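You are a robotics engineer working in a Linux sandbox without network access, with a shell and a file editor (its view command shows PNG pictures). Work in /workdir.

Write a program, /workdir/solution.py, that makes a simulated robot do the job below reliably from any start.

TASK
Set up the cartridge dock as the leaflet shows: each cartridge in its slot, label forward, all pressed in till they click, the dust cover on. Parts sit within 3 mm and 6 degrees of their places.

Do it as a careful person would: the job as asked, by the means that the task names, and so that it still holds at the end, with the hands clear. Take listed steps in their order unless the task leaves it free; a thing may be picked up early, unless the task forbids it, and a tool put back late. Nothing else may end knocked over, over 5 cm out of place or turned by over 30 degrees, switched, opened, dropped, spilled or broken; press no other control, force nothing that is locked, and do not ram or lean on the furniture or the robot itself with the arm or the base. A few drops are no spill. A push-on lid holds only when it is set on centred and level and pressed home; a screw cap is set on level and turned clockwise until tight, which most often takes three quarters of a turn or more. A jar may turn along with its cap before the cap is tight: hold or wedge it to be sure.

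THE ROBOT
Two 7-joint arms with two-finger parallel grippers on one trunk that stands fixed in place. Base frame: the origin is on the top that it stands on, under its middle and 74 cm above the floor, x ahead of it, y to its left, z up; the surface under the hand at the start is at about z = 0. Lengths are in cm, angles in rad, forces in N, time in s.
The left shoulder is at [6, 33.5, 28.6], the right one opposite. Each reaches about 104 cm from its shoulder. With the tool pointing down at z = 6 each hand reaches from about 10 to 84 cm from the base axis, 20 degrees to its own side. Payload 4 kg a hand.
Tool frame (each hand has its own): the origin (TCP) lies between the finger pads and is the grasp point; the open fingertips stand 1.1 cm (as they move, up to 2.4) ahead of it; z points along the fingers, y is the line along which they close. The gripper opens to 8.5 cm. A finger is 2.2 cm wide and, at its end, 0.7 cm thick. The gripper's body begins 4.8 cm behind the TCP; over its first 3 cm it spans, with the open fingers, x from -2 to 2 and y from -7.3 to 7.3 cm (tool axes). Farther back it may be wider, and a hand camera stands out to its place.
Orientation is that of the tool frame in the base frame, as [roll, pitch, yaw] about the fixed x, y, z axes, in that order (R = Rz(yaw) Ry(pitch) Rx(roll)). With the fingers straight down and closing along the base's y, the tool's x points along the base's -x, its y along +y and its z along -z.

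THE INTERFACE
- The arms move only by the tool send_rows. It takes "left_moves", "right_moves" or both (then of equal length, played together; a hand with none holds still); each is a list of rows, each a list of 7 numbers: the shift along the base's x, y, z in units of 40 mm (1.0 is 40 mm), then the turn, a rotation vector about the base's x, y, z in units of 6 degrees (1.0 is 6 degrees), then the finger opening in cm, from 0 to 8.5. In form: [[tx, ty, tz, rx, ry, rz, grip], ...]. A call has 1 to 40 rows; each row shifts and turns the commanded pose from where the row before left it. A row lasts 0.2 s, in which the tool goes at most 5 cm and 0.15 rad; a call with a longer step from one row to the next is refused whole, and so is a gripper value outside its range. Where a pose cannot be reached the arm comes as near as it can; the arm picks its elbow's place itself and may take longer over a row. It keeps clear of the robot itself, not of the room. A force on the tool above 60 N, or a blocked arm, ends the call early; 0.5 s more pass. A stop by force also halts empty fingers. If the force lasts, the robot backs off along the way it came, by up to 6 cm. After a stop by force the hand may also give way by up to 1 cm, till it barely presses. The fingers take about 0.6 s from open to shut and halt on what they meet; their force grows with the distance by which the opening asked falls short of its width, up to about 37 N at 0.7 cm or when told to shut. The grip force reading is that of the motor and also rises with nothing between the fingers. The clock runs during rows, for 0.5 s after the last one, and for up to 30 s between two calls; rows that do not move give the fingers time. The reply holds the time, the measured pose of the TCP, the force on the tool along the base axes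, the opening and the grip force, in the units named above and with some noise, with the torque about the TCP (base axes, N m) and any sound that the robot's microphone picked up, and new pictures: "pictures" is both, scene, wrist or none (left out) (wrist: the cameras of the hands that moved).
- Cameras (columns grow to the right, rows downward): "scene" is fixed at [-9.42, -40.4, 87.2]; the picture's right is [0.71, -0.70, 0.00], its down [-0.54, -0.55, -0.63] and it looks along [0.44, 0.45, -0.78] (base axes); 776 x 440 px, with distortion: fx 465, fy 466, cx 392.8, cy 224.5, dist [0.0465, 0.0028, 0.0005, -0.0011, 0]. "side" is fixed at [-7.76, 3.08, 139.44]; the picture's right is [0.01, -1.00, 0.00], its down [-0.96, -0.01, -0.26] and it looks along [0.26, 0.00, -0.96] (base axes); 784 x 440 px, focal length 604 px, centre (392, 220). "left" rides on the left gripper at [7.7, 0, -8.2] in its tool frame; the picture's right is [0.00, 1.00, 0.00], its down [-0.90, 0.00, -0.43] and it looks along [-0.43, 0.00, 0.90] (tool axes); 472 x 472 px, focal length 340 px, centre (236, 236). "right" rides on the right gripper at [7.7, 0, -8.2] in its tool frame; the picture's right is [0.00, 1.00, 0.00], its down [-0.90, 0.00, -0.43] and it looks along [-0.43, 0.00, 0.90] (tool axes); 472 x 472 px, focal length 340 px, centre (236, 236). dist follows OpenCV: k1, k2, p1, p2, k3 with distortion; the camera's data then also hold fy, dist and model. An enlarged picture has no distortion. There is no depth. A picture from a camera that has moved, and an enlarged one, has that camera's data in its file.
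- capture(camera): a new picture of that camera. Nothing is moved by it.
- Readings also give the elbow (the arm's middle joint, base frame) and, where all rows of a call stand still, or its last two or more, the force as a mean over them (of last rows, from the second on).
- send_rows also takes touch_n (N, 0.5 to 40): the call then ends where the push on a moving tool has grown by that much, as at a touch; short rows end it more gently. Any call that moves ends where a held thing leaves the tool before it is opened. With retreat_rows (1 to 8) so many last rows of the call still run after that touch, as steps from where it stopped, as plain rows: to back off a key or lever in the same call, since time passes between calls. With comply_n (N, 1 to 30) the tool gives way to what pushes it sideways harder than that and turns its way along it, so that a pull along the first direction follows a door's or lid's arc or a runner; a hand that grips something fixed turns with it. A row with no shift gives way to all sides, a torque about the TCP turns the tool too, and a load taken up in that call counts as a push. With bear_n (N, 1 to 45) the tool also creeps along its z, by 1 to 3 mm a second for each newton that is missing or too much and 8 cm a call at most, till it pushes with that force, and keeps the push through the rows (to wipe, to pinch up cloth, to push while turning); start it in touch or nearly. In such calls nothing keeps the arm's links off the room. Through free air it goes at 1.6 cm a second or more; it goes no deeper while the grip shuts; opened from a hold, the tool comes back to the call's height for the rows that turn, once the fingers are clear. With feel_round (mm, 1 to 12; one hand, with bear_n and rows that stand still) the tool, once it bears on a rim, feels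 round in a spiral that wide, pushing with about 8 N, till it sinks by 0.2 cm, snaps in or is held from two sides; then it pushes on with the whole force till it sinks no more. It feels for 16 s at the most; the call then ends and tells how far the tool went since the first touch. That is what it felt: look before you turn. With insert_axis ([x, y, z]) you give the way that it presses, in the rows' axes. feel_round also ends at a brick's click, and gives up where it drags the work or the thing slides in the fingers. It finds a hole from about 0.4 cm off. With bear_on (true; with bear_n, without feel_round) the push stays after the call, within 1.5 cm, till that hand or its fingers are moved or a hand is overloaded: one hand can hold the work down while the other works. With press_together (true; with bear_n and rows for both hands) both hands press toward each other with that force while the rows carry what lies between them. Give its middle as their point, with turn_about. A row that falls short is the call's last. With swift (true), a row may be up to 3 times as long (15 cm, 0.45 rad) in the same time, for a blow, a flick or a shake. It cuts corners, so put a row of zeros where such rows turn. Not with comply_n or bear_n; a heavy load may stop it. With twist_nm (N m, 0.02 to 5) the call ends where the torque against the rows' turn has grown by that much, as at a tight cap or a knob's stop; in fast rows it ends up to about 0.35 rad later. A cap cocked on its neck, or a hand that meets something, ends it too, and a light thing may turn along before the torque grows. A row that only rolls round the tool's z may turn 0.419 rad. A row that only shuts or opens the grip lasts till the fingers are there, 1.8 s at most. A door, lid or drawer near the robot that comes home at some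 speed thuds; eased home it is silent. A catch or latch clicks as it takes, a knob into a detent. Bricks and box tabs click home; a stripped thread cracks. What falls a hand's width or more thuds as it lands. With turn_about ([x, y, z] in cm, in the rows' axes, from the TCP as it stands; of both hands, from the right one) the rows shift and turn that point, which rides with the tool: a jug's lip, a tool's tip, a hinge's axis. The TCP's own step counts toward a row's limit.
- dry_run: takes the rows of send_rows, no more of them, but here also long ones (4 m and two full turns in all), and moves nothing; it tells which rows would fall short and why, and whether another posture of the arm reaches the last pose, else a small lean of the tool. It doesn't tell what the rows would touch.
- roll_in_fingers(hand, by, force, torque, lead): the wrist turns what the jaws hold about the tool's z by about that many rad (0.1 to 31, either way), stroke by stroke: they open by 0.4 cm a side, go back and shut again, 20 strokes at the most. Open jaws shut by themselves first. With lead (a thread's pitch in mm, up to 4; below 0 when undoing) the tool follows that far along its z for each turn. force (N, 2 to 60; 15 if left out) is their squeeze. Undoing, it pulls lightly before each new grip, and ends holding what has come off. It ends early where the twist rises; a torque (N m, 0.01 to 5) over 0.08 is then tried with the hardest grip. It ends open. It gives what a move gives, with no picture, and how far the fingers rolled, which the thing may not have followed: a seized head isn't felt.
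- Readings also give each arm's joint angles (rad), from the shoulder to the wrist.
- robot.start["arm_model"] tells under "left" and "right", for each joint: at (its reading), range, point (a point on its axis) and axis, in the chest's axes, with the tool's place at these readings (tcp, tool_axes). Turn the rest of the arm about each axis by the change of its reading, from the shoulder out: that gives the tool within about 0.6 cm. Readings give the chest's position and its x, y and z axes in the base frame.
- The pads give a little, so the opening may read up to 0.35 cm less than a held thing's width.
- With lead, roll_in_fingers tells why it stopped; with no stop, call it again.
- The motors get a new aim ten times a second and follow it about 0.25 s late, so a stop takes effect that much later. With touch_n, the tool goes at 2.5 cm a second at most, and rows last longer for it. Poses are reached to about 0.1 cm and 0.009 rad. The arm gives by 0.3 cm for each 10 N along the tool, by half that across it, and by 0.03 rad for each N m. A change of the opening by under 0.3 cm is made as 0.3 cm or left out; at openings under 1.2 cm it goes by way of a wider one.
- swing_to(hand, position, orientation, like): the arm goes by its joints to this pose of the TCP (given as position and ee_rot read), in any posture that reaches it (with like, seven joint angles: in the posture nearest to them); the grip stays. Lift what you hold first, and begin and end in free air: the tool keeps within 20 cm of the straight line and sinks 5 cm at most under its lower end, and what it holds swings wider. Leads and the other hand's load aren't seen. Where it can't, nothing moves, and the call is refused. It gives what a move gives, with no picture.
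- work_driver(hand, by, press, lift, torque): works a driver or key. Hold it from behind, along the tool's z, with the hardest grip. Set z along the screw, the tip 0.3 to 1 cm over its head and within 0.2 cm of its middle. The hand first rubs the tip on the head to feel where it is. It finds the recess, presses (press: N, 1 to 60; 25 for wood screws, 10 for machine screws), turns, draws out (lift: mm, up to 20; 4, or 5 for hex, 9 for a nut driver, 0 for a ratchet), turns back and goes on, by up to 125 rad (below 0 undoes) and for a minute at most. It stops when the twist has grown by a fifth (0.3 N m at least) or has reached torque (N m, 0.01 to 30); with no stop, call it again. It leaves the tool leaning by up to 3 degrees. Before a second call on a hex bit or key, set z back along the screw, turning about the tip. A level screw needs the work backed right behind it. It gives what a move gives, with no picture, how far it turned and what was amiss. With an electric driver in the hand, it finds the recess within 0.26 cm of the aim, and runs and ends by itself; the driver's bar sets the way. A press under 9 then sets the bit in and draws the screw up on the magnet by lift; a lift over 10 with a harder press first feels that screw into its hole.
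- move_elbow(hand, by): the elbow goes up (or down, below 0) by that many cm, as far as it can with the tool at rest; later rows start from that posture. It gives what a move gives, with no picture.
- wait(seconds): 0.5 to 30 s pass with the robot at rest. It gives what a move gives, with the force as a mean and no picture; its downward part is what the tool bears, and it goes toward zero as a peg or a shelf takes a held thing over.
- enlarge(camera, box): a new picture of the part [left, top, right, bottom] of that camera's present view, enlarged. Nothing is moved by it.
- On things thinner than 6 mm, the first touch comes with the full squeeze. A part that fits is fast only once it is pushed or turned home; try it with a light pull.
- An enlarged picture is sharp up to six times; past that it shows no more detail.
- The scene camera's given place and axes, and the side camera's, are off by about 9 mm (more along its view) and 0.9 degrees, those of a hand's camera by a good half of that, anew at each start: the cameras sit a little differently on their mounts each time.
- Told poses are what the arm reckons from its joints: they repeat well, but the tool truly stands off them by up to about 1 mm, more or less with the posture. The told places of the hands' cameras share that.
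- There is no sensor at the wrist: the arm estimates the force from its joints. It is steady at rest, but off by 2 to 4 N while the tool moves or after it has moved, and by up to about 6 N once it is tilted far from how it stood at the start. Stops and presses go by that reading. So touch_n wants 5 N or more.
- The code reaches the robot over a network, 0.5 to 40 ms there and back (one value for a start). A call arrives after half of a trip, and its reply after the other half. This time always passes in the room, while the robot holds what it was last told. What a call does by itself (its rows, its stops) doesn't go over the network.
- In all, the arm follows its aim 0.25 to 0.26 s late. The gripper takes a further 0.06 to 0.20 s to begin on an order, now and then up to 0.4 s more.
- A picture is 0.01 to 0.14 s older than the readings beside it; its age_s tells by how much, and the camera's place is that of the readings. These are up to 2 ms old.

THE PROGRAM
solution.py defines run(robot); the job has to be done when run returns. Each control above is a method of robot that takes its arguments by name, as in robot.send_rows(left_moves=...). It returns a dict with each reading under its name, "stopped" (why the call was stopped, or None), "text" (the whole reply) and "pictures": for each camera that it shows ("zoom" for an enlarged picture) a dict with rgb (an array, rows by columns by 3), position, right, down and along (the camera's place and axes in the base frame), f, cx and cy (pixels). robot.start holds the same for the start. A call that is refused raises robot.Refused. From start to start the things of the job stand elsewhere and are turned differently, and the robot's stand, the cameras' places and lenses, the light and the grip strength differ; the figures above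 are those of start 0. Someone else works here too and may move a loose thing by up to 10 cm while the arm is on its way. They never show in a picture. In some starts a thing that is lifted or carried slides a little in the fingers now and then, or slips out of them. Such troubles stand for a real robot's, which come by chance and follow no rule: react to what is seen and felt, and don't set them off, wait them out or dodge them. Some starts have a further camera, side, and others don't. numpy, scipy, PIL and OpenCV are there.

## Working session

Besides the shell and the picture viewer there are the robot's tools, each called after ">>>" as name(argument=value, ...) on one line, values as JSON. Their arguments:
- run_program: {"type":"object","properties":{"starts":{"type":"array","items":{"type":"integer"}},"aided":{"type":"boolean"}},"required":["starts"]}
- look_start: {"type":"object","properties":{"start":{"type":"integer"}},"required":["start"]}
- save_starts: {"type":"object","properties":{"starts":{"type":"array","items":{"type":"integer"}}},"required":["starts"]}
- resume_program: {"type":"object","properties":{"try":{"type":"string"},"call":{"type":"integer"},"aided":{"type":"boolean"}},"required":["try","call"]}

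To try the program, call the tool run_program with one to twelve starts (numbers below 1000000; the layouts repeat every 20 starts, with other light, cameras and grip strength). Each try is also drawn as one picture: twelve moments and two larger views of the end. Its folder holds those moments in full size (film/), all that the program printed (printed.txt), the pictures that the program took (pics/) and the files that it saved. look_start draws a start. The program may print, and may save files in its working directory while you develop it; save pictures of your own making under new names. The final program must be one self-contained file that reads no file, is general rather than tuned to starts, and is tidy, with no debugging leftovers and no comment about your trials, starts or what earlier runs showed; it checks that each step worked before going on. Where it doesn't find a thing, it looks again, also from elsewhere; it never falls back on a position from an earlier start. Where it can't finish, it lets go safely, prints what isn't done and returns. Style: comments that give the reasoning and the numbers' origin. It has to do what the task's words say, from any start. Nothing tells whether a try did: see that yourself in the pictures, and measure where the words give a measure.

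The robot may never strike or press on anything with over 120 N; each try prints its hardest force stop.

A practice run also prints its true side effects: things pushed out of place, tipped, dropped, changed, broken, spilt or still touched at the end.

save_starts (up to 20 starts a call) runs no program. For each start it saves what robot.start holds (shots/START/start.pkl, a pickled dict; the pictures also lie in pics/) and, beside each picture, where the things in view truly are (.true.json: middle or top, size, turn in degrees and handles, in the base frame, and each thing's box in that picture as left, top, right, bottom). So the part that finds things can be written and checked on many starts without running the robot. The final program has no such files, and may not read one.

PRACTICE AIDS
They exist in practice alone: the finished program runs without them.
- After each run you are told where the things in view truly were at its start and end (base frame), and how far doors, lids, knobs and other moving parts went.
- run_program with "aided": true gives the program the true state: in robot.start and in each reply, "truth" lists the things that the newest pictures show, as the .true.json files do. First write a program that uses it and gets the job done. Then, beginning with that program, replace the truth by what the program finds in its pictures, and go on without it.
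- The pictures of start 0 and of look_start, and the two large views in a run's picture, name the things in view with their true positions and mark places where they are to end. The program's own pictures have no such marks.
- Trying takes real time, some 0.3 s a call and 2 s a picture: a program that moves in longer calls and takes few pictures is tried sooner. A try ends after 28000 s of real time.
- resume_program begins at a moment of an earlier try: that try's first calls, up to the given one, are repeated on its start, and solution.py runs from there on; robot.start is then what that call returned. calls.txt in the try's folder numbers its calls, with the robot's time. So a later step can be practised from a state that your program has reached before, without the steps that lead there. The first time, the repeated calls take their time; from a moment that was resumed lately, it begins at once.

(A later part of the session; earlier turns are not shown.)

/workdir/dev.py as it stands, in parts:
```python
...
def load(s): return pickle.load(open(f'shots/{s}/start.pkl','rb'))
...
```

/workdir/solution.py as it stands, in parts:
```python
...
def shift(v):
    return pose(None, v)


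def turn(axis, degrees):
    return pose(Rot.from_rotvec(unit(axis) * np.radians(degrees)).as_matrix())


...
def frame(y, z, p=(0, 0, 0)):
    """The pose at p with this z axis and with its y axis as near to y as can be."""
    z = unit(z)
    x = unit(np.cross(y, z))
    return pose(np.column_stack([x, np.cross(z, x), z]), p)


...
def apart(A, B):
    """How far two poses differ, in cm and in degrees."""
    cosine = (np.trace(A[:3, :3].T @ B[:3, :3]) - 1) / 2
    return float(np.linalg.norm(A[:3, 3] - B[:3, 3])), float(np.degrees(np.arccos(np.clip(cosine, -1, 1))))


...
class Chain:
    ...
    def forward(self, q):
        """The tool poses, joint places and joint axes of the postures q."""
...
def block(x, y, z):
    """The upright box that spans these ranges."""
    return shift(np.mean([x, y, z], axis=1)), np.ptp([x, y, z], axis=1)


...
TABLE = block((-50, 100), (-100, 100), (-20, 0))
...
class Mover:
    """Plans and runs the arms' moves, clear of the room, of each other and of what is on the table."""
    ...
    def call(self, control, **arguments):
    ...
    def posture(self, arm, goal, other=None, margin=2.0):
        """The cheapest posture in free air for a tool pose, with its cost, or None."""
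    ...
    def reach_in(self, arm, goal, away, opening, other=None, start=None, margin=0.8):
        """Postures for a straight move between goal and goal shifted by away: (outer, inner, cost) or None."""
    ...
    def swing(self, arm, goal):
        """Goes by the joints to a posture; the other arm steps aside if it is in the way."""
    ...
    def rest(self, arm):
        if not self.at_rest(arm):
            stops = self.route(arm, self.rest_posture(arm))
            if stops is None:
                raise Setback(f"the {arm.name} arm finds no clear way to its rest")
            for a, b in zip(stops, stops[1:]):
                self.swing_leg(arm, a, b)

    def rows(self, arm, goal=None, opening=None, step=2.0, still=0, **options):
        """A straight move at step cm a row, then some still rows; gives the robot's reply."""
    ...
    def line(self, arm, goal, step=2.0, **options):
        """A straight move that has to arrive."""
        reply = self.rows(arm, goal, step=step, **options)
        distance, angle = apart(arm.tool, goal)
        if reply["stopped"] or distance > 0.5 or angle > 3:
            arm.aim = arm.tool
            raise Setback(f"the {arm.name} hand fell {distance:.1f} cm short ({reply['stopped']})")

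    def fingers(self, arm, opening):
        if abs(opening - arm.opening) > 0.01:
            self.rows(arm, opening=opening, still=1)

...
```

```bash
cd /workdir && cat src/40_arms.py exp2.py
```

```text
# ----------------------------------------------------------------------------- moving the arms
class Setback(Exception):
    """A step did not work out; the caller looks again and tries anew."""


class Arm:
    """One arm: its readings, its last orders and what it holds."""

    def __init__(self, name, start):
        self.name = name
        self.side = 1 if name == "left" else -1
        self.chain = Chain(start["arm_model"][name], pose(np.array(start["chest axes"]).T, start["chest position"]))
        self.foot = np.array(string_of_balls(self.chain.base + 2 * Z, self.chain.base + 24 * Z, 5.2, 9))
        self.read(start)
        self.aim = self.tool
        self.opening = 8.5
        self.mount = np.eye(4)      # from the camera's told pose to its true one
        self.white = np.ones(3)     # the colour that this camera shows for white
        self.held = None            # the part in the fingers
        self.grip = None            # the tool's pose in that part's frame
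        self.other = None

    def read(self, reply):
        def value(key):
            return np.array(reply[f"{self.name}_{key}"], float)

        self.tool = pose(Rot.from_euler("xyz", value("ee_rot")).as_matrix(), value("position"))
        self.q, self.force, self.gap = value("joint angles"), value("contact_force"), float(value("finger_gap"))

    def balls(self, q=None, opening=None):
        """The links and the hand, in the postures q."""
        tool, joints, _ = self.chain.forward(self.q[None] if q is None else q)
        return link_balls(joints), place_balls(tool, hand_balls(round(self.gap if opening is None else opening, 1)))

    def body(self, q=None, opening=None):
        """All balls of the arm in one posture."""
        links, hand = self.balls(None if q is None else q[None], opening)
        return np.vstack([self.foot, links[0], hand[0]])

    def load(self, q):
        tool = self.chain.forward(q)[0]
        return place_balls(tool @ np.linalg.inv(self.grip), self.held.kind.balls)


class Mover:
    """Plans and runs the arms' moves, clear of the room, of each other and of what is on the table."""

    def __init__(self, robot, obstacles):
        self.robot = robot
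        self.obstacles = obstacles
        self.left, self.right = self.arms = [Arm(name, robot.start) for name in ("left", "right")]
        self.left.other, self.right.other = self.right, self.left
        self.random = np.random.default_rng(0)

    def call(self, control, **arguments):
        try:
            reply = getattr(self.robot, control)(**arguments)
        except self.robot.Refused as refusal:
            raise Setback(f"{control} was refused: {refusal}") from None
        if "left_position" in reply:
            for arm in self.arms:
                arm.read(reply)
        return reply

    @staticmethod
    def rest_posture(arm):
        """Upper arm upright and hand high, so that the other hand reaches the table under it."""
        q = np.array([0.35 * arm.side, -0.3, 0, 1.5, 0, 1.6, 0]) * arm.chain.signs
        q[6] = np.clip(arm.q[6], -2.6, 2.6)
        if abs(arm.q[4]) > np.pi / 2:       # a wrist that is flipped over stays so
            q[4:6] = 2.9 * np.sign(arm.q[4]), -q[5]
        return q

    def room_gap(self, arm, q, other=None, opening=None):
        """The least gap between the arm and the room, the mast, its own foot or the other arm."""
        links, hand = arm.balls(q, opening)
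        both = np.concatenate([links, hand], axis=1)
        around = np.vstack([MAST, arm.other.body() if other is None else other])
        own = np.concatenate([np.tile(arm.foot, (len(q), 1, 1)), links[:, :7]], axis=1)
        return np.min([gap_to_boxes(both, ROOM), gap_to_balls(both, around), gap_to_balls(hand, own),
                       gap_to_boxes(links, self.obstacles()) - 1], axis=0)

    def free_gap(self, arm, q, other=None, opening=None):
        """As room_gap, and the hand and its load have to clear the things on the table by 1 cm more."""
        boxes = self.obstacles()
        gap = np.minimum(self.room_gap(arm, q, other, opening), gap_to_boxes(arm.balls(q, opening)[1], boxes) - 1)
        if arm.held:
            load = arm.load(q)
            around = np.vstack([MAST, arm.foot, arm.other.body() if other is None else other])
            gap = np.min([gap, gap_to_boxes(load, boxes + ROOM) - 0.5, gap_to_balls(load, around)], axis=0)
        return gap

    def effort(self, arm, q, start=None):
        """What a posture costs: the way there, joints near their stops and an upper arm that leans back."""
        way = np.abs(q - (arm.q if start is None else start))
        return (way.max(axis=1) + 0.15 * way.sum(axis=1) + 6 * np.maximum(0.3 - arm.chain.slack(q), 0)
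                + 4 * np.maximum(-q[:, 1] - 0.1, 0) + np.maximum(np.abs(q[:, 0]) - 1.5, 0))

    def posture(self, arm, goal, other=None, margin=2.0):
        """The cheapest posture in free air for a tool pose, with its cost, or None."""
        q = arm.chain.solve(goal)
        cost = self.effort(arm, q)
        for batch in np.array_split(np.argsort(cost)[:16], 4):
            if len(batch):
                free = batch[self.free_gap(arm, q[batch], other) > margin]
                if len(free):
                    return q[free[0]], cost[free[0]]
        return None

    def reach_in(self, arm, goal, away, opening, other=None, start=None, margin=0.8):
        """Postures for a straight move between goal and goal shifted by away: (outer, inner, cost) or None."""
        inner = arm.chain.solve(goal)
        inner = inner[np.argsort(self.effort(arm, inner, start))[:18]]
        if not len(inner):
            return None
        q, gap, sound = inner, self.room_gap(arm, inner, other, opening), np.ones(len(inner), bool)
        for share in (1 / 3, 2 / 3, 1):
            before = q
            q, arrived = arm.chain.refine(q, shift(share * np.asarray(away)) @ goal, steps=4)
            sound &= arrived & (arm.chain.slack(q) > 0.06) & (np.abs(q - before).max(axis=1) < 0.35)
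            gap = np.minimum(gap, self.room_gap(arm, q, other, opening))
        cost = (self.effort(arm, q, start) + 0.7 * np.maximum(3 - gap, 0)
                + 6 * np.maximum(0.25 - arm.chain.slack(inner), 0))
        cost[~sound | (gap < margin)] = np.inf
        best = cost.argmin()
        return (q[best], inner[best], cost[best]) if np.isfinite(cost[best]) else None

    def route(self, arm, goal):
        """Postures to pass through to the goal, or None; a blocked way is bent round its tightest spot."""
        ends = list(zip((arm.q, goal), self.free_gap(arm, np.array([arm.q, goal]))))

        def shortfall(q):
            # An end of the way may lie closer to things than the 2 cm that are kept in between.
            need = np.min([np.minimum(gap - 0.3 + 2 * np.abs(q - end).max(axis=1), 2) for end, gap in ends], axis=0)
            return need - self.free_gap(arm, q)

        def tightest(a, b):
            q = np.linspace(a, b, int(np.abs(b - a) @ [20, 20, 12, 16, 10, 10, 5]) + 3)
            for batch in (q[1::4], q):
                lack = shortfall(batch)
                if lack.max() > 0:
                    return batch[lack.argmax()]
            return None

        def connect(a, b, depth):
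            spot = tightest(a, b)
            if spot is None:
                return [a, b]
            if depth == 0:
                return None
            vias = spot + self.random.normal(0, 1, (160, 7)) * np.linspace(0.08, 0.6, 160)[:, None]
            vias = vias[arm.chain.slack(vias) > 0.1]
            vias = vias[self.free_gap(arm, vias) > 4]
            length = sum(np.abs(vias - end).max(axis=1) + 0.3 * np.linalg.norm(vias - end, axis=1) for end in (a, b))
            vias = vias[np.argsort(length)]
            for deeper, count in ((0, 12), (depth - 1, 3))[:depth]:
                for via in vias[:count]:
                    first = connect(a, via, deeper)
                    second = first and connect(via, b, deeper)
                    if second:
                        return first + second[1:]
            return None

        return connect(arm.q, goal, 3) if ends[1][1] > -1.5 else None

    def swing(self, arm, goal):
        """Goes by the joints to a posture; the other arm steps aside if it is in the way."""
        stops = self.route(arm, goal)
        if stops is None and not arm.other.held and not self.at_rest(arm.other):
            self.rest(arm.other)
            stops = self.route(arm, goal)
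        if stops is None:
            raise Setback(f"the {arm.name} arm finds no clear way")
        for a, b in zip(stops, stops[1:]):
            self.swing_leg(arm, a, b)

    def swing_leg(self, arm, a, b):
        if np.abs(b - a).max() < 0.004:
            return
        tools = arm.chain.forward(np.linspace(a, b, 9))[0]
        path = tools[:, :3, 3]
        # swing_to allows 20 cm of bulge and 5 cm of sag; well within that it goes straight by the joints.
        if (np.linalg.norm(path - np.linspace(path[0], path[-1], 9), axis=1).max() > 14
                or path[:, 2].min() < path[[0, -1], 2].min() - 3.5):
            self.swing_leg(arm, a, (a + b) / 2)
            return self.swing_leg(arm, (a + b) / 2, b)
        reply = self.call("swing_to", hand=arm.name, position=path[-1].tolist(), like=b.tolist(),
                          orientation=Rot.from_matrix(tools[-1, :3, :3]).as_euler("xyz").tolist())
        arm.aim = tools[-1]
        if reply["stopped"] or apart(arm.tool, arm.aim)[0] > 1:
            arm.aim = arm.tool
            raise Setback(f"the {arm.name} arm's swing ended early ({reply['stopped']})")

    def at_rest(self, arm):
        return np.abs(arm.q - self.rest_posture(arm)).max() < 0.3

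    def rest(self, arm):
        if not self.at_rest(arm):
            stops = self.route(arm, self.rest_posture(arm))
            if stops is None:
                raise Setback(f"the {arm.name} arm finds no clear way to its rest")
            for a, b in zip(stops, stops[1:]):
                self.swing_leg(arm, a, b)

    def rows(self, arm, goal=None, opening=None, step=2.0, still=0, **options):
        """A straight move at step cm a row, then some still rows; gives the robot's reply."""
        goal = arm.aim if goal is None else goal
        arm.opening = arm.opening if opening is None else float(np.clip(opening, 0, 8.5))
        way = goal[:3, 3] - arm.aim[:3, 3]
        spin = np.degrees(Rot.from_matrix(goal[:3, :3] @ arm.aim[:3, :3].T).as_rotvec())
        count = int(np.clip(np.ceil(max(np.linalg.norm(way) / step, np.linalg.norm(spin) / 5)), 1, 40 - still))
        # A row counts shifts in units of 4 cm and turns in units of 6 degrees.
        moves = [[*(way / count / 4).tolist(), *(spin / count / 6).tolist(), arm.opening]] * count
        moves += [[0, 0, 0, 0, 0, 0, arm.opening]] * still
        reply = self.call("send_rows", **{f"{arm.name}_moves": moves}, **options)
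        arm.aim = arm.tool if reply["stopped"] or "bear_n" in options else goal
        return reply

    def line(self, arm, goal, step=2.0, **options):
        """A straight move that has to arrive."""
        reply = self.rows(arm, goal, step=step, **options)
        distance, angle = apart(arm.tool, goal)
        if reply["stopped"] or distance > 0.5 or angle > 3:
            arm.aim = arm.tool
            raise Setback(f"the {arm.name} hand fell {distance:.1f} cm short ({reply['stopped']})")

    def fingers(self, arm, opening):
        if abs(opening - arm.opening) > 0.01:
            self.rows(arm, opening=opening, still=1)

import pickle,time
T0=time.time()
np.set_printoptions(precision=2,suppress=True,linewidth=170)
def extra(o): return [l for l in o['text'].split('\n') if not l.startswith(('left_','right_','chest','time_s')) and 'allow' not in l]
def say(n,a,o): print(n,'t',o['time_s'],a.tool[:3,3],'F',a.force,'M',o[a.name+'_moment'],'gap',a.gap,extra(o),'real',round(time.time()-T0))
def snap(m,a,name,box=None):
    p=dict(m.robot.capture(camera=a.name)['pictures'][a.name] if box is None else m.robot.enlarge(camera=a.name,box=box)['pictures']['zoom'])
    p.update(hand=a.name,T={k.name:k.tool for k in m.arms},gap={k.name:k.gap for k in m.arms})
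    cv2.imwrite(name+'.png',p['rgb'][:,:,::-1]); pickle.dump(p,open(name+'.pkl','wb'))
def run(robot):
    boxes=[TABLE,block((16,49),(-25,41),(0,5.6)),(shift([57,8,13.3])@turn(Y,27),(1,42,30)),block((30,49),(30,48),(0,7.7))]
    m=Mover(robot,lambda:boxes); L,R=m.arms
    m.rest(L); m.rest(R); snap(m,L,'restL'); snap(m,R,'restR')
    def pick(a,Ts,opening,up=8):
        T,r=min([(T,r) for T in Ts if (r:=m.reach_in(a,T,up*Z,opening))],key=lambda x:x[1][2])
        m.swing(a,r[0]); m.fingers(a,opening); m.line(a,shift(1.5*Z)@T); o=m.rows(a,T,step=.5,touch_n=6); say('down',a,o)
        o=m.rows(a,opening=0,still=2); say('shut',a,o); m.line(a,shift(up*Z)@T); return T
    def insert(a,T,depth,name,bear=25):
        r=m.reach_in(a,T,8*Z,1.6); m.swing(a,r[0]); m.line(a,shift((depth+.3)*Z)@T); snap(m,a,name+'_hover')
        o=m.rows(a,still=2,bear_n=bear,feel_round=4); say('feel '+name,a,o); print('   goal',T[:3,3])
        o=m.call('wait',seconds=.6); say('after',a,o)
    # yellow: centre (34.9,-14), yaw -32; back is up
    for name,c,yaw,slot,off in[('purple',(23.7,35.4,1.7),174,(38.3,15.8),(0,0)),('red',(25.2,-20.5,1.7),2,(33.7,15.8),(.2,.15))]:
        w=turn(Z,yaw)[:3,0]; up=np.cross(w,Z)
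        P=pose(np.column_stack([Z,np.cross(up,Z),up]),np.array(c)+.7*up); print(P)
        GA=frame(Y,-X,(-.55+2.2,0,-.4))
        if name=='red': GA=GA
        A,B=(R,L) if name=='purple' else (L,R)
        T=pick(A,[P@GA,P@GA@turn(Z,180)],5.4); GA=np.linalg.inv(P)@T; snap(m,A,name+'_A')
        best=None
        for GB in(frame(X,-Z,(0,0,2.0)),frame(-X,-Z,(0,0,2.0))):
            H=frame(np.cross([0,-A.side,1],[0,A.side,1]),[0,-A.side,1],(35,0,17))
            ra=m.reach_in(A,H@GA,-5*(H@GA)[:3,2],5.4,other=B.foot); 
            rb=m.reach_in(B,H@GB,-6*(H@GB)[:3,2],2.8,other=A.foot)
            print(gap_to_balls(place_balls(GA,hand_balls(5.4)),place_balls(GB,hand_balls(2.8))))
            if rb and(best is None or rb[2]<best[1][2]): best=GB,rb
        GB,rb=best
        m.swing(A,ra[1]); m.fingers(B,2.8); m.swing(B,rb[0]); snap(m,B,name+'_B0'); o=m.rows(B,H@GB,step=1,touch_n=6); say('in',B,o)
        o=m.rows(B,opening=0,still=2); say('shut',B,o); say('   A',A,o); m.fingers(A,5.4); m.line(A,H@GA@shift(-5*Z)); snap(m,A,name+'_A1'); snap(m,B,name+'_B1')
        m.line(A,H@GA@shift(-12*Z)); snap(m,A,name+'_A2'); m.rest(A)
        G=shift([slot[0]+off[0],slot[1]+off[1],4.3+2.1])
        insert(B,G@GB,1.4,name); m.fingers(B,2.6); m.line(B,shift(8*Z)@B.aim); snap(m,B,name+'_done'); m.rest(B)
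    T=pick(R,[frame(X,-Z,(22,8,5.5)),frame(-X,-Z,(22,8,5.5))],2.6); snap(m,R,'stick')
    insert(R,shift([17,-9.45,2.2])@T,1.2,'stick'); m.fingers(R,2.6); m.line(R,shift(8*Z)@R.aim); m.rest(R)
    T=pick(L,[frame(X,-Z,(20.1,-30.5,2.7)),frame(-X,-Z,(20.1,-30.5,2.7))],4.6); snap(m,L,'knob')
    m.swing(L,m.posture(L,frame(X,[0,-.98,-.2],[36,8,24]))[0])
    m.swing(R,m.posture(R,frame(-X,[0,.9,-.43],[36,-4,24]))[0]); snap(m,R,'under'); snap(m,R,'underz',[166,120,306,260]); m.rest(R)
    insert(L,shift([33.1-20.1,-1.45+30.5,4.45])@T,1.1,'knob'); m.fingers(L,4); m.line(L,shift(8*Z)@L.aim); snap(m,L,'knob_done')
    w=turn(Z,-153)[:3,1]
    T=pick(L,[frame(w,-Z,(39.8,39.5,9.0)),frame(-w,-Z,(39.8,39.5,9.0))],3.2,12); snap(m,L,'cover')
    T=frame(X,-Z,(36,10.4,9+3.4)); r=m.reach_in(L,T,8*Z,1.2); m.swing(L,r[0]); snap(m,L,'cover_hover'); m.line(L,shift(1*Z)@T)
    o=m.rows(L,shift(-.5*Z)@T,step=.2,touch_n=6); say('cover down',L,o)
    o=m.rows(L,still=10,bear_n=20); say('cover press',L,o); m.fingers(L,3); m.line(L,shift(8*Z)@L.aim); snap(m,L,'cover_done'); m.rest(L)
```

```bash
cd /workdir && cat fake.py t2.py dev.py meas.py m1.py mont.py; ls runs/007_start0 runs/007_start0/pics; cat runs/007_start0/printed.txt
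```

```text
import numpy as np,dev,copy
from scipy.spatial.transform import Rotation as Rot
class Fake:
    class Refused(Exception): pass
    def __init__(s,n,S,verbose=True):
        s.S=S; s.start=dev.load(n); s.o=dict(s.start); s.v=verbose; s.t=0
        s.ch={h:S.Chain(s.start['arm_model'][h],S.pose(np.array(s.start['chest axes']).T,s.start['chest position'])) for h in('left','right')}
    def setq(s,h,q):
        T=s.ch[h].forward(np.array(q)[None])[0][0]
        s.o=dict(s.o); s.o.update({h+'_joint angles':list(q),h+'_position':T[:3,3].tolist(),h+'_ee_rot':Rot.from_matrix(T[:3,:3]).as_euler('xyz').tolist(),'time_s':s.t,'stopped':None,'text':''}); return s.o
    def swing_to(s,hand,position,orientation,like):
        d=abs(np.array(like)-s.o[hand+'_joint angles']).max(); s.t+=.6+d*3
        if s.v: print('  swing',hand,np.round(position,1),np.round(like,2),round(d,2))
        return s.setq(hand,like)
    def send_rows(s,**k):
        for h in s.ch:
            if h+'_moves' in k:
                q=np.array(s.o[h+'_joint angles'])[None]; T=s.ch[h].forward(q)[0][0]
                for r in k[h+'_moves']:
                    T[:3,3]+=4*np.array(r[:3]); T[:3,:3]=Rot.from_rotvec(np.radians(6*np.array(r[3:6]))).as_matrix()@T[:3,:3]; q,ok=s.ch[h].refine(q,T); s.t+=.2
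                s.t+=.5; s.setq(h,q[0]); s.o[h+'_finger_gap']=r[6]
        return s.o
    def wait(s,seconds): return s.o
import solution as S,sys
from fake import Fake
S.snap=lambda *a,**k:None; S.say=lambda *a:None
f=Fake(0,S); S.run(f); print(f.t)
import pickle,json,glob,cv2,numpy as np
from scipy.spatial.transform import Rotation as Rot
np.set_printoptions(precision=3,suppress=True,linewidth=170)
def load(s): return pickle.load(open(f'shots/{s}/start.pkl','rb'))
def truth(s):
    T={}
    for f in glob.glob(f'shots/{s}/pics/*.true.json'):
        for t in json.load(open(f))['things']: T[t['name'].replace(' design cartridge','')]=t
    return T
def ray(p,uv):
    K=np.array([[p['f'],0,p['cx']],[0,p.get('fy',p['f']),p['cy']],[0,0,1]])
    x=cv2.undistortPoints(np.array([[uv]],float),K,np.array(p.get('dist',np.zeros(5)),float))[0,0]
    return x[0]*p['right']+x[1]*p['down']+p['along']
def hit(p,uv,val,ax=2):
    d=ray(p,uv); return p['position']+d*(val-p['position'][ax])/d[ax]
def fk(m,q):
    R=np.eye(3); t=np.zeros(3); P=[]
    for a,pt,q0,qi in zip(m['axis'],m['point'],m['at'],q):
        pt=np.array(pt); P.append(R@pt+t)
        r=Rot.from_rotvec(np.array(a)/np.linalg.norm(a)*(qi-q0)).as_matrix()
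        t=R@(pt-r@pt)+t; R=R@r
    P.append(R@np.array(m['tcp'])+t)
    return np.array(P)+[0,0,28.59],R@np.array(m['tool_axes']).T
from dev import *
from scipy.optimize import least_squares
from scipy.ndimage import map_coordinates
def cam(p,d):
    R=np.array([p['right'],p['down'],p['along']]).T
    R=Rot.from_matrix(R).as_matrix()
    return p['position']+R@d[:3], R@Rot.from_rotvec(d[3:6]/30).as_matrix()
def proj(p,d,X):
    c,R=cam(p,d); Y=(X-c)@R
    return Y[...,:2]/Y[...,2:]*p['f']+[p['cx']-0.5,p['cy']-0.5]
def rect(cx,cy,a,b,z,sk=None):
    P=[(cx-a/2,cy-b/2,z),(cx+a/2,cy-b/2,z),(cx+a/2,cy+b/2,z),(cx-a/2,cy+b/2,z)]
    return [(P[i],P[(i+1)%4]) for i in range(4)]
def search(p,d,segs,ts,w,img,pol):
    # returns normal, matched points, ok
    A=segs[:,0,None]*(1-ts[:,None])+segs[:,1,None]*ts[:,None]
    u=proj(p,d,A); e=proj(p,d,segs[:,1])-proj(p,d,segs[:,0]); e/=np.linalg.norm(e,axis=1)[:,None]
    n=np.stack([e[:,1],-e[:,0]],-1)[:,None]+0*u
    s=np.arange(-w-1,w+1.01,0.5)
    q=u[:,:,None]+n[:,:,None]*s[:,None]
    v=map_coordinates(img,[q[...,1],q[...,0]],order=1,mode='nearest')
    g=(v[...,2:]-v[...,:-2]); g=np.where(pol[:,None,None]==0,abs(g),g*pol[:,None,None]); s=s[1:-1]
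    k=np.clip(g.argmax(-1),1,len(s)-2)
    G=lambda o:np.take_along_axis(g,(k+o)[...,None],-1)[...,0]
    den=G(-1)-2*G(0)+G(1); off=s[k]+0.5*np.clip(0.5*(G(-1)-G(1))/np.minimum(den,-1e-9),-1,1)
    ok=(G(0)>0.015)&(u>w+2).all(-1)&(u<470-w).all(-1)
    return n,u+n*off[...,None],ok
from meas import *
D='runs/003_start0/'
V=[pickle.load(open(f,'rb')) for f in sorted(glob.glob(D+'cal*.pkl')+glob.glob(D+'link*.pkl')) if 'left6' not in f]
for n in 'dock dock0 dock1 stick green leaf'.split(): V.append(dict(pickle.load(open(f'runs/002_start0/{n}.pkl','rb')),hand='left'))
V.append(dict(load(0)['pictures']['left'],hand='left'))
# first: blob centroids for coarse calibration
from scipy import ndimage as ndi
for p in V:
    g=cv2.GaussianBlur(p['rgb'].astype('f4').mean(2),(0,0),0.7); k=int(p['f']/24*2.2)|1
    cl=cv2.morphologyEx(g,cv2.MORPH_CLOSE,np.ones((k,k)))
    p['img']=np.clip(g/cl,0.55,1); p['g']=g/255
names='x0 y0 z0 px py sa sb lx ly la lb'.split()
g0=np.array([36,10.3,4.1,2.3,5.3,1.05,3.5,39,-1.3,.55,1.3])
def model(g):
    x0,y0,z0,px,py,sa,sb,lx,ly,la,lb=g; S=[]
    for i in(-1,1):
        for j in(-1,0,1):
            r=rect(x0+i*px,y0+j*py,sa,sb,z0); a,b=np.array(r[1]); r[1]=(a+(b-a)*.42,b); S+=r
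    S+=rect(lx,ly,la,lb,z0)
    return np.array(S)
ts=np.linspace(.15,.85,6)
x=np.r_[g0,np.zeros(12)]
dd=lambda x,p:x[11:17] if p['hand']=='left' else x[17:23]
# coarse: triangulate slot centroids
obs=[]
for p in V:
    if p['f']>400: continue
    m=p['img']<0.8; lab,n=ndi.label(m); ar=ndi.sum(m,lab,range(1,n+1)); c=np.array(ndi.center_of_mass(m,lab,range(1,n+1)))[:,::-1][(ar>300)&(ar<1500)]
    for i in(-1,1):
        for j in(-1,0,1):
            u=proj(p,np.zeros(6),np.array([36+i*2.3,10.3+j*5.3,4.1])); k=np.linalg.norm(c-u,axis=1).argmin()
            if np.linalg.norm(c[k]-u)<25: obs.append((p,i,j,c[k]))
f=lambda x:np.r_[np.concatenate([proj(p,dd(x,p),np.array([x[0]+i*x[3]+.02,x[1]+j*x[4],x[2]]))-u for p,i,j,u in obs]),(x-np.r_[g0,np.zeros(12)])*3]
x=least_squares(f,x,loss='soft_l1').x; print(x,np.std(f(x)))
for w in (.3,.2,.12,.08):
    S=model(x[:11]); M=[search(p,dd(x,p),S,ts,int(max(2,w*p['f']/24)),p['img'],-np.ones(len(S))) for p in V]
    def f(x):
        S=model(x[:11]); A=S[:,0,None]*(1-ts[:,None])+S[:,1,None]*ts[:,None]
        return [(((proj(p,dd(x,p),A)-m)*n).sum(-1)*24/p['f'])[ok] for p,(n,m,ok) in zip(V,M)]
    x=least_squares(lambda x:np.r_[np.concatenate(f(x)),x[11:]*.2],x,loss='soft_l1',f_scale=.03).x
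    print(dict(zip(names,x.round(3).tolist())),x[11:],np.median(abs(np.concatenate(f(x)))))
print([round(float(np.median(abs(r))),3) for r in f(x)])
pickle.dump({'left':x[11:17],'right':x[17:23]},open('cal0.pkl','wb'))
# per view shift
for p,(n,m,ok) in zip(V,M):
    if p['f']>400: continue
    S=model(x[:11]); A=S[:,0,None]*(1-ts[:,None])+S[:,1,None]*ts[:,None]
    r=least_squares(lambda t:(((proj(p,dd(x,p),A+t)-m)*n).sum(-1)*24/p['f'])[ok],np.zeros(3),loss='soft_l1',f_scale=.03); print(p['hand'],r.x,np.median(abs(r.fun)))
import sys,cv2,numpy as np
out=sys.argv[1]; nc=int(sys.argv[2]); sc=float(sys.argv[3])
ims=[cv2.imread(f) for f in sys.argv[4:]]
h,w=ims[0].shape[:2]; h=int(h*sc); w=int(w*sc)
ims=[cv2.resize(i,(w,h),interpolation=cv2.INTER_CUBIC if sc>1 else cv2.INTER_AREA) for i in ims]
while len(ims)%nc: ims.append(ims[0]*0)
cv2.imwrite(out,np.vstack([np.hstack(ims[j:j+nc]) for j in range(0,len(ims),nc)]))
runs/007_start0:
calls.txt
film
film.png
pics
printed.txt
purple_A.pkl
purple_A.png
purple_A1.pkl
purple_A1.png
purple_A2.pkl
purple_A2.png
purple_B0.pkl
purple_B0.png
purple_B1.pkl
purple_B1.png
restL.pkl
restL.png
restR.pkl
restR.png
solution.py

runs/007_start0/pics:
000_left.json
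000_left.png
000_right.json
000_right.png
000_scene.json
000_scene.png
000_side.json
000_side.png
006_left.json
006_left.png
007_right.json
007_right.png
017_right.json
017_right.png
024_left.json
024_left.png
030_right.json
030_right.png
031_left.json
031_left.png
033_right.json
033_right.png
[[ 0.    0.99  0.1  23.77]
 [ 0.   -0.1   0.99 36.1 ]
 [ 1.    0.   -0.    1.7 ]
 [ 0.    0.    0.    1.  ]]
down t 20.3 [23.73 35.71  3.32] F [1.5 1.9 0.3] M [-0.28, 0.11, 0.27] gap 5.4 [] real 17
shut t 22.4 [23.72 35.7   3.4 ] F [1.2 1.5 0.6] M [-0.25, 0.17, 0.13] gap 4.2 [] real 19
1.6104757245040744
1.6104757245040744
in t 41.6 [34.91  1.43 18.35] F [-2.4  2.7 -0.7] M [-0.15, -0.19, 0.29] gap 2.75 [] real 42
shut t 42.9 [34.97  1.44 18.34] F [-1.   2.4 -1.2] M [0.21, -0.16, 0.48] gap 1.6 [] real 44
   A t 42.9 [34.98 -1.5  17.94] F [ 0.4  0.6 -0.5] M [-0.18, 0.05, -0.06] gap 4.2 [] real 44
Traceback (most recent call last):
  File "solution.py", line 486, in run
    insert(B,G@GB,1.4,name); m.fingers(B,2.6); m.line(B,shift(8*Z)@B.aim); snap(m,B,name+'_done'); m.rest(B)
    ~~~~~~^^^^^^^^^^^^^^^^^
  File "solution.py", line 463, in insert
    r=m.reach_in(a,T,8*Z,1.6); m.swing(a,r[0]); m.line(a,shift((depth+.3)*Z)@T); snap(m,a,name+'_hover')
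                               ~~~~~~~^^^^^^^^
  File "solution.py", line 389, in swing
    self.swing_leg(arm, a, b)
    ~~~~~~~~~~~~~~^^^^^^^^^^^
  File "solution.py", line 401, in swing_leg
    reply = self.call("swing_to", hand=arm.name, position=path[-1].tolist(), like=b.tolist(),
  File "solution.py", line 273, in call
    raise Setback(f"{control} was refused: {refusal}") from None
<run_path>.Setback: swing_to was refused: it found no way there; nothing moved
```

```bash
cd /workdir && python mont.py tmp/m.png 4 0.9 runs/007_start0/{restL,restR,purple_A,purple_B0,purple_A1,purple_B1,purple_A2}.png && cut -c1-260 runs/007_start0/calls.txt
```

```text
1 1.6 s swing_to
2 3.3 s swing_to
3 4.9 s swing_to
4 7.8 s swing_to
5 7.8 s capture
6 7.9 s capture
7 11.9 s swing_to
8 16.6 s swing_to
9 17.9 s send_rows
10 19.2 s send_rows
11 20.3 s send_rows
12 22.4 s send_rows
13 23.7 s send_rows
14 23.7 s capture
15 26.0 s swing_to
16 31.3 s swing_to
17 32.8 s send_rows
18 38.6 s swing_to
19 38.6 s capture
20 41.6 s send_rows
21 42.9 s send_rows
22 44.0 s send_rows
23 45.1 s send_rows
24 45.2 s capture
25 45.2 s capture
26 46.5 s send_rows
27 46.5 s capture
28 49.9 s swing_to
```

View /workdir/tmp/m.png

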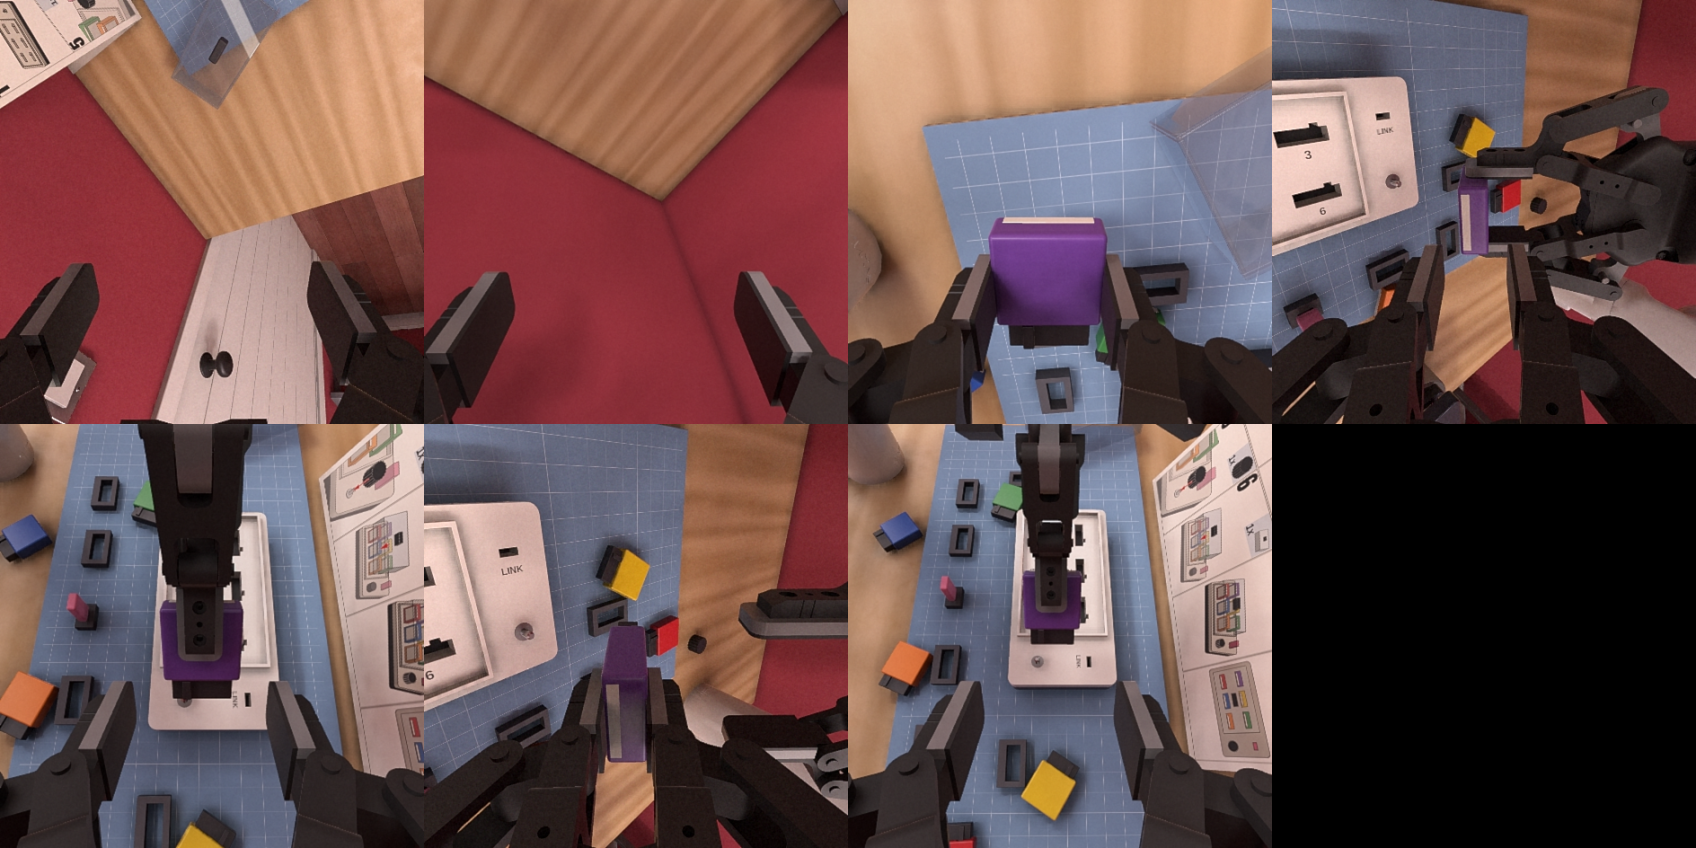

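View /workdir/runs/007_start0/film.png

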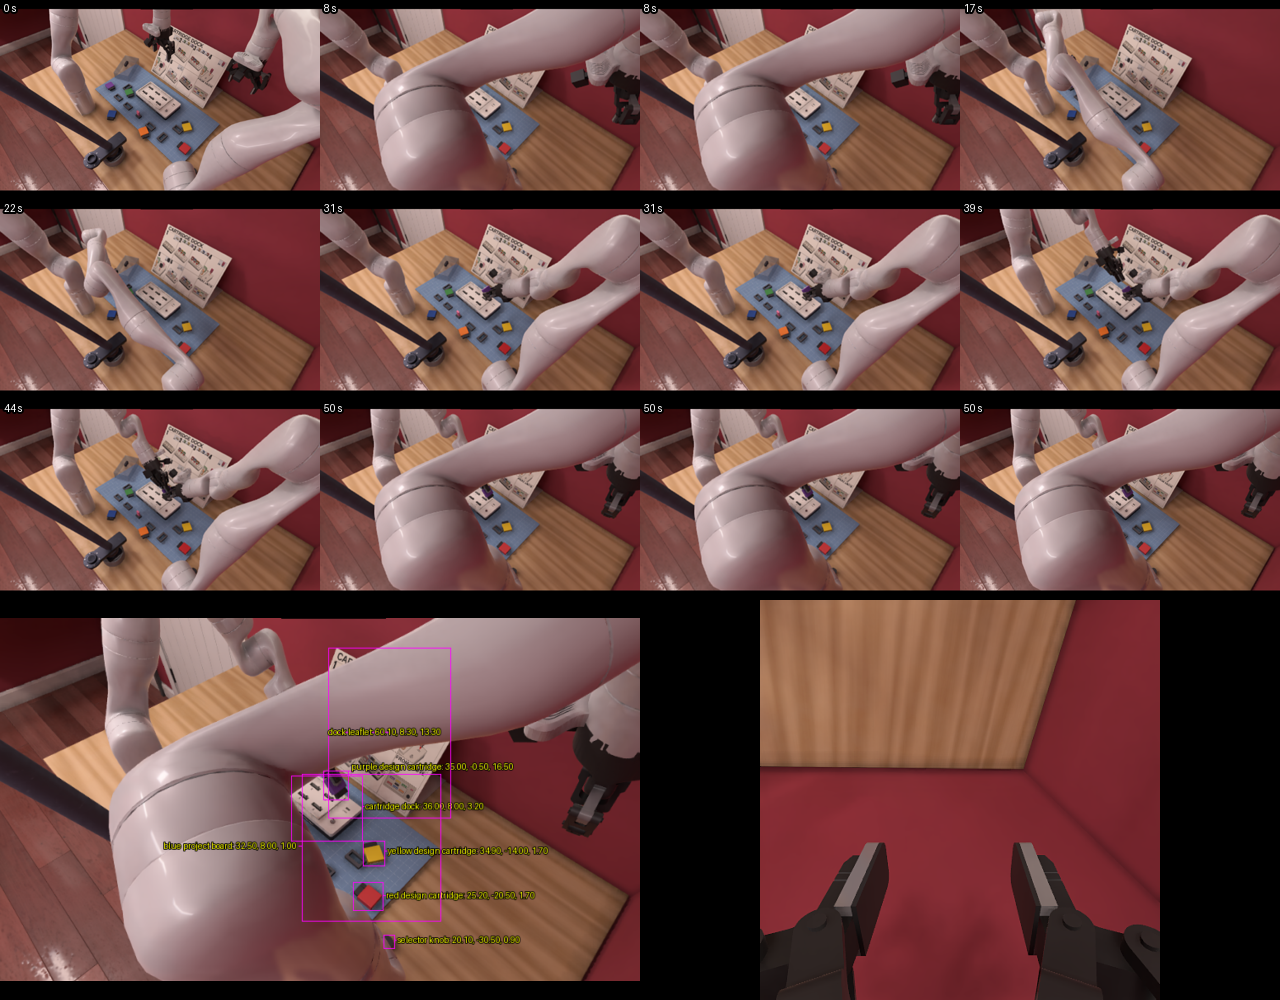

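```bash
cd /workdir && python - <<'E'
import dev,numpy as np
s=dev.load(0)
print(s['arm_model']['left']['range'],s['arm_model']['right']['range'])
print([k for k in s])
open('model0.py','w').write('MODEL0='+repr({k:s[k] for k in('arm_model','chest axes','chest position')})+'\n')
E
cat > exp3.py <<'E'

import pickle,time
T0=time.time()
np.set_printoptions(precision=2,suppress=True,linewidth=170)
def extra(o): return [l for l in o['text'].split('\n') if not l.startswith(('left_','right_','chest','time_s')) and 'allow' not in l]
def say(n,a,o): print(n,'t',o['time_s'],a.tool[:3,3],'F',a.force,'M',o[a.name+'_moment'],'gap',a.gap,extra(o),'real',round(time.time()-T0))
def snap(m,a,name,box=None):
    p=dict(m.robot.capture(camera=a.name)['pictures'][a.name] if box is None else m.robot.enlarge(camera=a.name,box=box)['pictures']['zoom'])
    p.update(hand=a.name,T={k.name:k.tool for k in m.arms},gap={k.name:k.gap for k in m.arms})
    cv2.imwrite(name+'.png',p['rgb'][:,:,::-1]); pickle.dump(p,open(name+'.pkl','wb'))
def run(robot):
    print([k for k in robot.start])
    for k,v in MODEL0.items(): robot.start.setdefault(k,v)
    boxes=[TABLE,block((16,49),(-25,41),(0,5.6)),(shift([57,8,13.3])@turn(Y,27),(1,42,30)),block((30,49),(30,48),(0,7.7))]
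    m=Mover(robot,lambda:boxes); L,R=m.arms
    L.opening=0;R.opening=5.4
    q0=L.q.copy(); b=np.array([0.1,.34,-.56,2.06,-2.17,-.31,.63])
    for s in (1,.75,.5,.25):
        q=q0+s*(b-q0); T=L.chain.forward(q[None])[0][0]
        try:
            o=m.call('swing_to',hand='left',position=T[:3,3].tolist(),like=q.tolist(),orientation=Rot.from_matrix(T[:3,:3]).as_euler('xyz').tolist()); print('ok',s,T[:3,3],q,L.q); break
        except Setback as e: print('refused',s,T[:3,3],q,e,time.time()-T0)
    L.aim=L.tool
    def pick(a,Ts,opening,up=8):
        T,r=min([(T,r) for T in Ts if (r:=m.reach_in(a,T,up*Z,opening))],key=lambda x:x[1][2])
        m.swing(a,r[0]); m.fingers(a,opening); m.line(a,shift(1.5*Z)@T); o=m.rows(a,T,step=.5,touch_n=6); say('down',a,o)
        o=m.rows(a,opening=0,still=2); say('shut',a,o); m.line(a,shift(up*Z)@T); return T
    def insert(a,T,depth,name,bear=25):
        m.line(a,shift((depth+.3)*Z)@T); snap(m,a,name+'_hover')
        o=m.rows(a,still=2,bear_n=bear,feel_round=4); say('feel '+name,a,o); print('   goal',T[:3,3])
        o=m.call('wait',seconds=.6); say('after',a,o)
    H=frame(np.cross([0,1,1],[0,-1,1]),[0,1,1],(35,0,17))
    G=shift([38.3,15.75,4.3+2.1])
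    GB=min((frame(X,-Z,(0,0,2.0)),frame(-X,-Z,(0,0,2.0))),key=lambda g:apart(H@g,L.chain.forward(q0[None])[0][0])[1])
    print(GB, apart(G@GB,L.tool))
    m.line(L,shift(8*Z)@G@GB); print(L.q)
    insert(L,G@GB,1.4,'purple'); m.fingers(L,2.6); m.line(L,shift(8*Z)@L.aim); snap(m,L,'purple_done'); m.rest(L)
    T=pick(R,[frame(X,-Z,(22,8,5.5)),frame(-X,-Z,(22,8,5.5))],2.6); snap(m,R,'stick')
    T=shift([17,-9.45,2.2])@T; m.line(R,shift(8*Z)@T)
    insert(R,T,1.2,'stick'); m.fingers(R,2.6); m.line(R,shift(8*Z)@R.aim); snap(m,R,'stick_done'); m.rest(R)
    T=pick(L,[frame(X,-Z,(20.1,-30.5,2.7)),frame(-X,-Z,(20.1,-30.5,2.7))],4.6); snap(m,L,'knob')
    m.swing(L,m.posture(L,frame(X,[0,-.98,-.2],[36,8,24]))[0])
    m.swing(R,m.posture(R,frame(-X,[0,.9,-.43],[36,-4,24]))[0]); snap(m,R,'under'); snap(m,R,'underz',[166,120,306,260]); m.rest(R)
    T=shift([33.1-20.1,-1.45+30.5,4.45])@T; m.swing(L,m.reach_in(L,T,8*Z,2.8)[0])
    insert(L,T,1.1,'knob'); m.fingers(L,4); m.line(L,shift(8*Z)@L.aim); snap(m,L,'knob_done')
    w=turn(Z,-153)[:3,1]
    T=pick(L,[frame(w,-Z,(39.8,39.5,9.0)),frame(-w,-Z,(39.8,39.5,9.0))],3.2,12); snap(m,L,'cover')
    T=frame(X,-Z,(36,10.4,9+3.4)); r=m.reach_in(L,T,8*Z,1.2); m.swing(L,r[0]); snap(m,L,'cover_hover'); m.line(L,shift(1*Z)@T)
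    o=m.rows(L,shift(-.5*Z)@T,step=.2,touch_n=6); say('cover down',L,o)
    o=m.rows(L,still=10,bear_n=20); say('cover press',L,o); m.fingers(L,3); m.line(L,shift(8*Z)@L.aim); snap(m,L,'cover_done'); m.rest(L)
E
cat src/*.py model0.py exp3.py > solution.py; head -c 300 model0.py
```

```text
[[-3.05433, 3.05433], [-2.19911, 2.19911], [-3.05433, 3.05433], [0.03491, 2.53073], [-3.05433, 3.05433], [-2.04204, 2.04204], [-3.05433, 3.05433]] [[-3.05433, 3.05433], [-2.19911, 2.19911], [-3.05433, 3.05433], [0.03491, 2.53073], [-3.05433, 3.05433], [-2.04204, 2.04204], [-3.05433, 3.05433]]
['stopped', 'text', 'time_s', 'left_position', 'left_ee_rot', 'left_contact_force', 'left_moment', 'left_finger_gap', 'left_grip_force', 'left_joint angles', 'left_elbow', 'right_position', 'right_ee_rot', 'right_contact_force', 'right_moment', 'right_finger_gap', 'right_grip_force', 'right_joint angles', 'right_elbow', 'chest position', 'chest axes', 'pictures', 'arm_model']
MODEL0={'arm_model': {'left': {'at': [0.05358, 0.38956, -0.6086, 1.57376, 0.23073, 1.25088, 2.44119], 'range': [[-3.05433, 3.05433], [-2.19911, 2.19911], [-3.05433, 3.05433], [0.03491, 2.53073], [-3.05433, 3.05433], [-2.04204, 2.04204], [-3.05433, 3.05433]], 'point': [[6.0, 33.0, -12.83], [6.03, 33.
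```

>>> resume_program(try="007_start0", call=28)

```text
start 0: the program crashed; ended at 172 s after 68 calls; force stops 0; side effects: none; picture: runs/008_start0/film.png
truly, at the start (base frame, cm): dust cover middle [39.8, 39.5, 4.3], turned -153.0 degrees; purple design cartridge middle [23.7, 35.4, 1.7], turned 174.0 degrees; yellow design cartridge middle [34.9, -14.0, 1.7], turned -32.0 degrees; green design cartridge middle [28.4, 23.4, 1.7], turned 159.0 degrees; red design cartridge middle [25.2, -20.5, 1.7], turned 2.0 degrees; blue design cartridge middle [12.3, 18.7, 0.8], turned 128.0 degrees; orange design cartridge middle [17.3, -1.6, 1.7], turned 158.0 degrees; link stick middle [22.0, 8.0, 3.2], turned -90.0 degrees; selector knob middle [20.1, -30.5, 0.9], turned -14.0 degrees; dock leaflet middle [60.1, 8.3, 13.3], turned -90.0 degrees; cartridge dock middle [36.0, 8.0, 3.2], turned -90.0 degrees; blue project board middle [32.5, 8.0, 1.0], turned -90.0 degrees
truly, at the end (base frame, cm): dust cover middle [36.1, 10.1, 8.0], turned -90.0 degrees; purple design cartridge middle [38.3, 15.8, 5.7], turned -90.0 degrees; yellow design cartridge middle [34.9, -14.0, 1.7], turned -32.0 degrees; green design cartridge middle [28.4, 23.4, 1.7], turned 159.0 degrees; red design cartridge middle [25.2, -20.5, 1.7], turned 2.0 degrees; blue design cartridge middle [12.3, 18.7, 0.8], turned 128.0 degrees; orange design cartridge middle [17.3, -1.6, 1.7], turned 158.0 degrees; link stick middle [39.0, -1.4, 5.2], turned -90.0 degrees; selector knob middle [33.2, -1.4, 5.3], turned -15.0 degrees; cartridge dock middle [36.0, 8.0, 3.2], turned -90.0 degrees; blue project board middle [32.5, 8.0, 1.0], turned -90.0 degrees; dock leaflet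 middle [60.1, 8.3, 13.3], turned -90.0 degrees
3  7.97  5.54] F [ 1.3 -1.1  1.3] M [0.08, 0.11, -0.01] gap 2.6 [] real 84
shut t 79.8 [22.03  7.97  5.53] F [ 1.  -1.   1.5] M [0.05, 0.11, -0.02] gap 0.88 [] real 86
feel stick t 88.5 [38.94 -1.38  7.75] F [ 0.7 -0.5  2.6] M [0.05, 0.05, 0.03] gap 0.88 ['the right tool went since the first touch: [0.0, 0.02, -0.9]', 'heard: snap', 'stopped in row 3 (right hand): it sank and bears again, or is held from two sides; the commanded pose is now the measured one'] real 98
   goal [39.   -1.45  7.7 ]
after t 89.6 [38.94 -1.38  7.75] F [ 0.6 -0.6  2. ] M [0.01, 0.02, 0.05] gap 0.88 [] real 100
down t 107.2 [ 20.11 -30.55   2.74] F [-1.2  0.2 -0.8] M [-0.07, -0.18, 0.18] gap 4.56 [] real 115
shut t 108.5 [ 20.11 -30.54   2.71] F [-1.2  0.3 -0.9] M [-0.08, -0.17, 0.17] gap 2.73 [] real 117
feel knob t 143.8 [33.2  -1.21  6.84] F [-0.8  0.4  1.3] M [-0.08, -0.05, 0.1] gap 2.69 ['the left tool went since the first touch: [0.13, 0.24, -1.09]', 'heard: snap', 'stopped in row 3 (left hand): it sank and bears again, or is held from two sides; the commanded pose is now the measured one'] real 166
   goal [33.1  -1.45  7.15]
after t 144.9 [33.2  -1.21  6.84] F [-0.4  0.8  0.8] M [-0.08, -0.08, 0.09] gap 2.69 [] real 169
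down t 154.3 [39.71 39.48  9.  ] F [-1.5  0.4 -1.7] M [0.17, -0.24, 0.0] gap 3.23 [] real 177
shut t 155.6 [39.78 39.48  9.  ] F [-0.8  0.  -1.2] M [0.2, -0.1, 0.02] gap 1.41 [] real 178
cover down t 165.7 [36.05 10.41 12.9 ] F [-1.6 -0.2 -1.4] M [-0.09, -0.1, -0.02] gap 1.41 ["stopped in row 5 (left hand): the force on the tool changed by as much as was asked; the commanded pose now lies on the row's line, as far along as the tool got"] real 191
cover press t 168.4 [36.09 10.33 12.68] F [-3.5  2.8 17.5] M [-0.39, 0.08, -0.02] gap 1.41 [] real 196
Traceback (most recent call last):
  File "solution.py", line 495, in run
    o=m.rows(L,still=10,bear_n=20); say('cover press',L,o); m.fingers(L,3); m.line(L,shift(8*Z)@L.aim); snap(m,L,'cover_done'); m.rest(L)
                                                                            ~~~~~~^^^^^^^^^^^^^^^^^^^^
  File "solution.py", line 439, in line
    raise Setback(f"the {arm.name} hand fell {distance:.1f} cm short ({reply['stopped']})")
<run_path>.Setback: the left hand fell 0.9 cm short (None)
```

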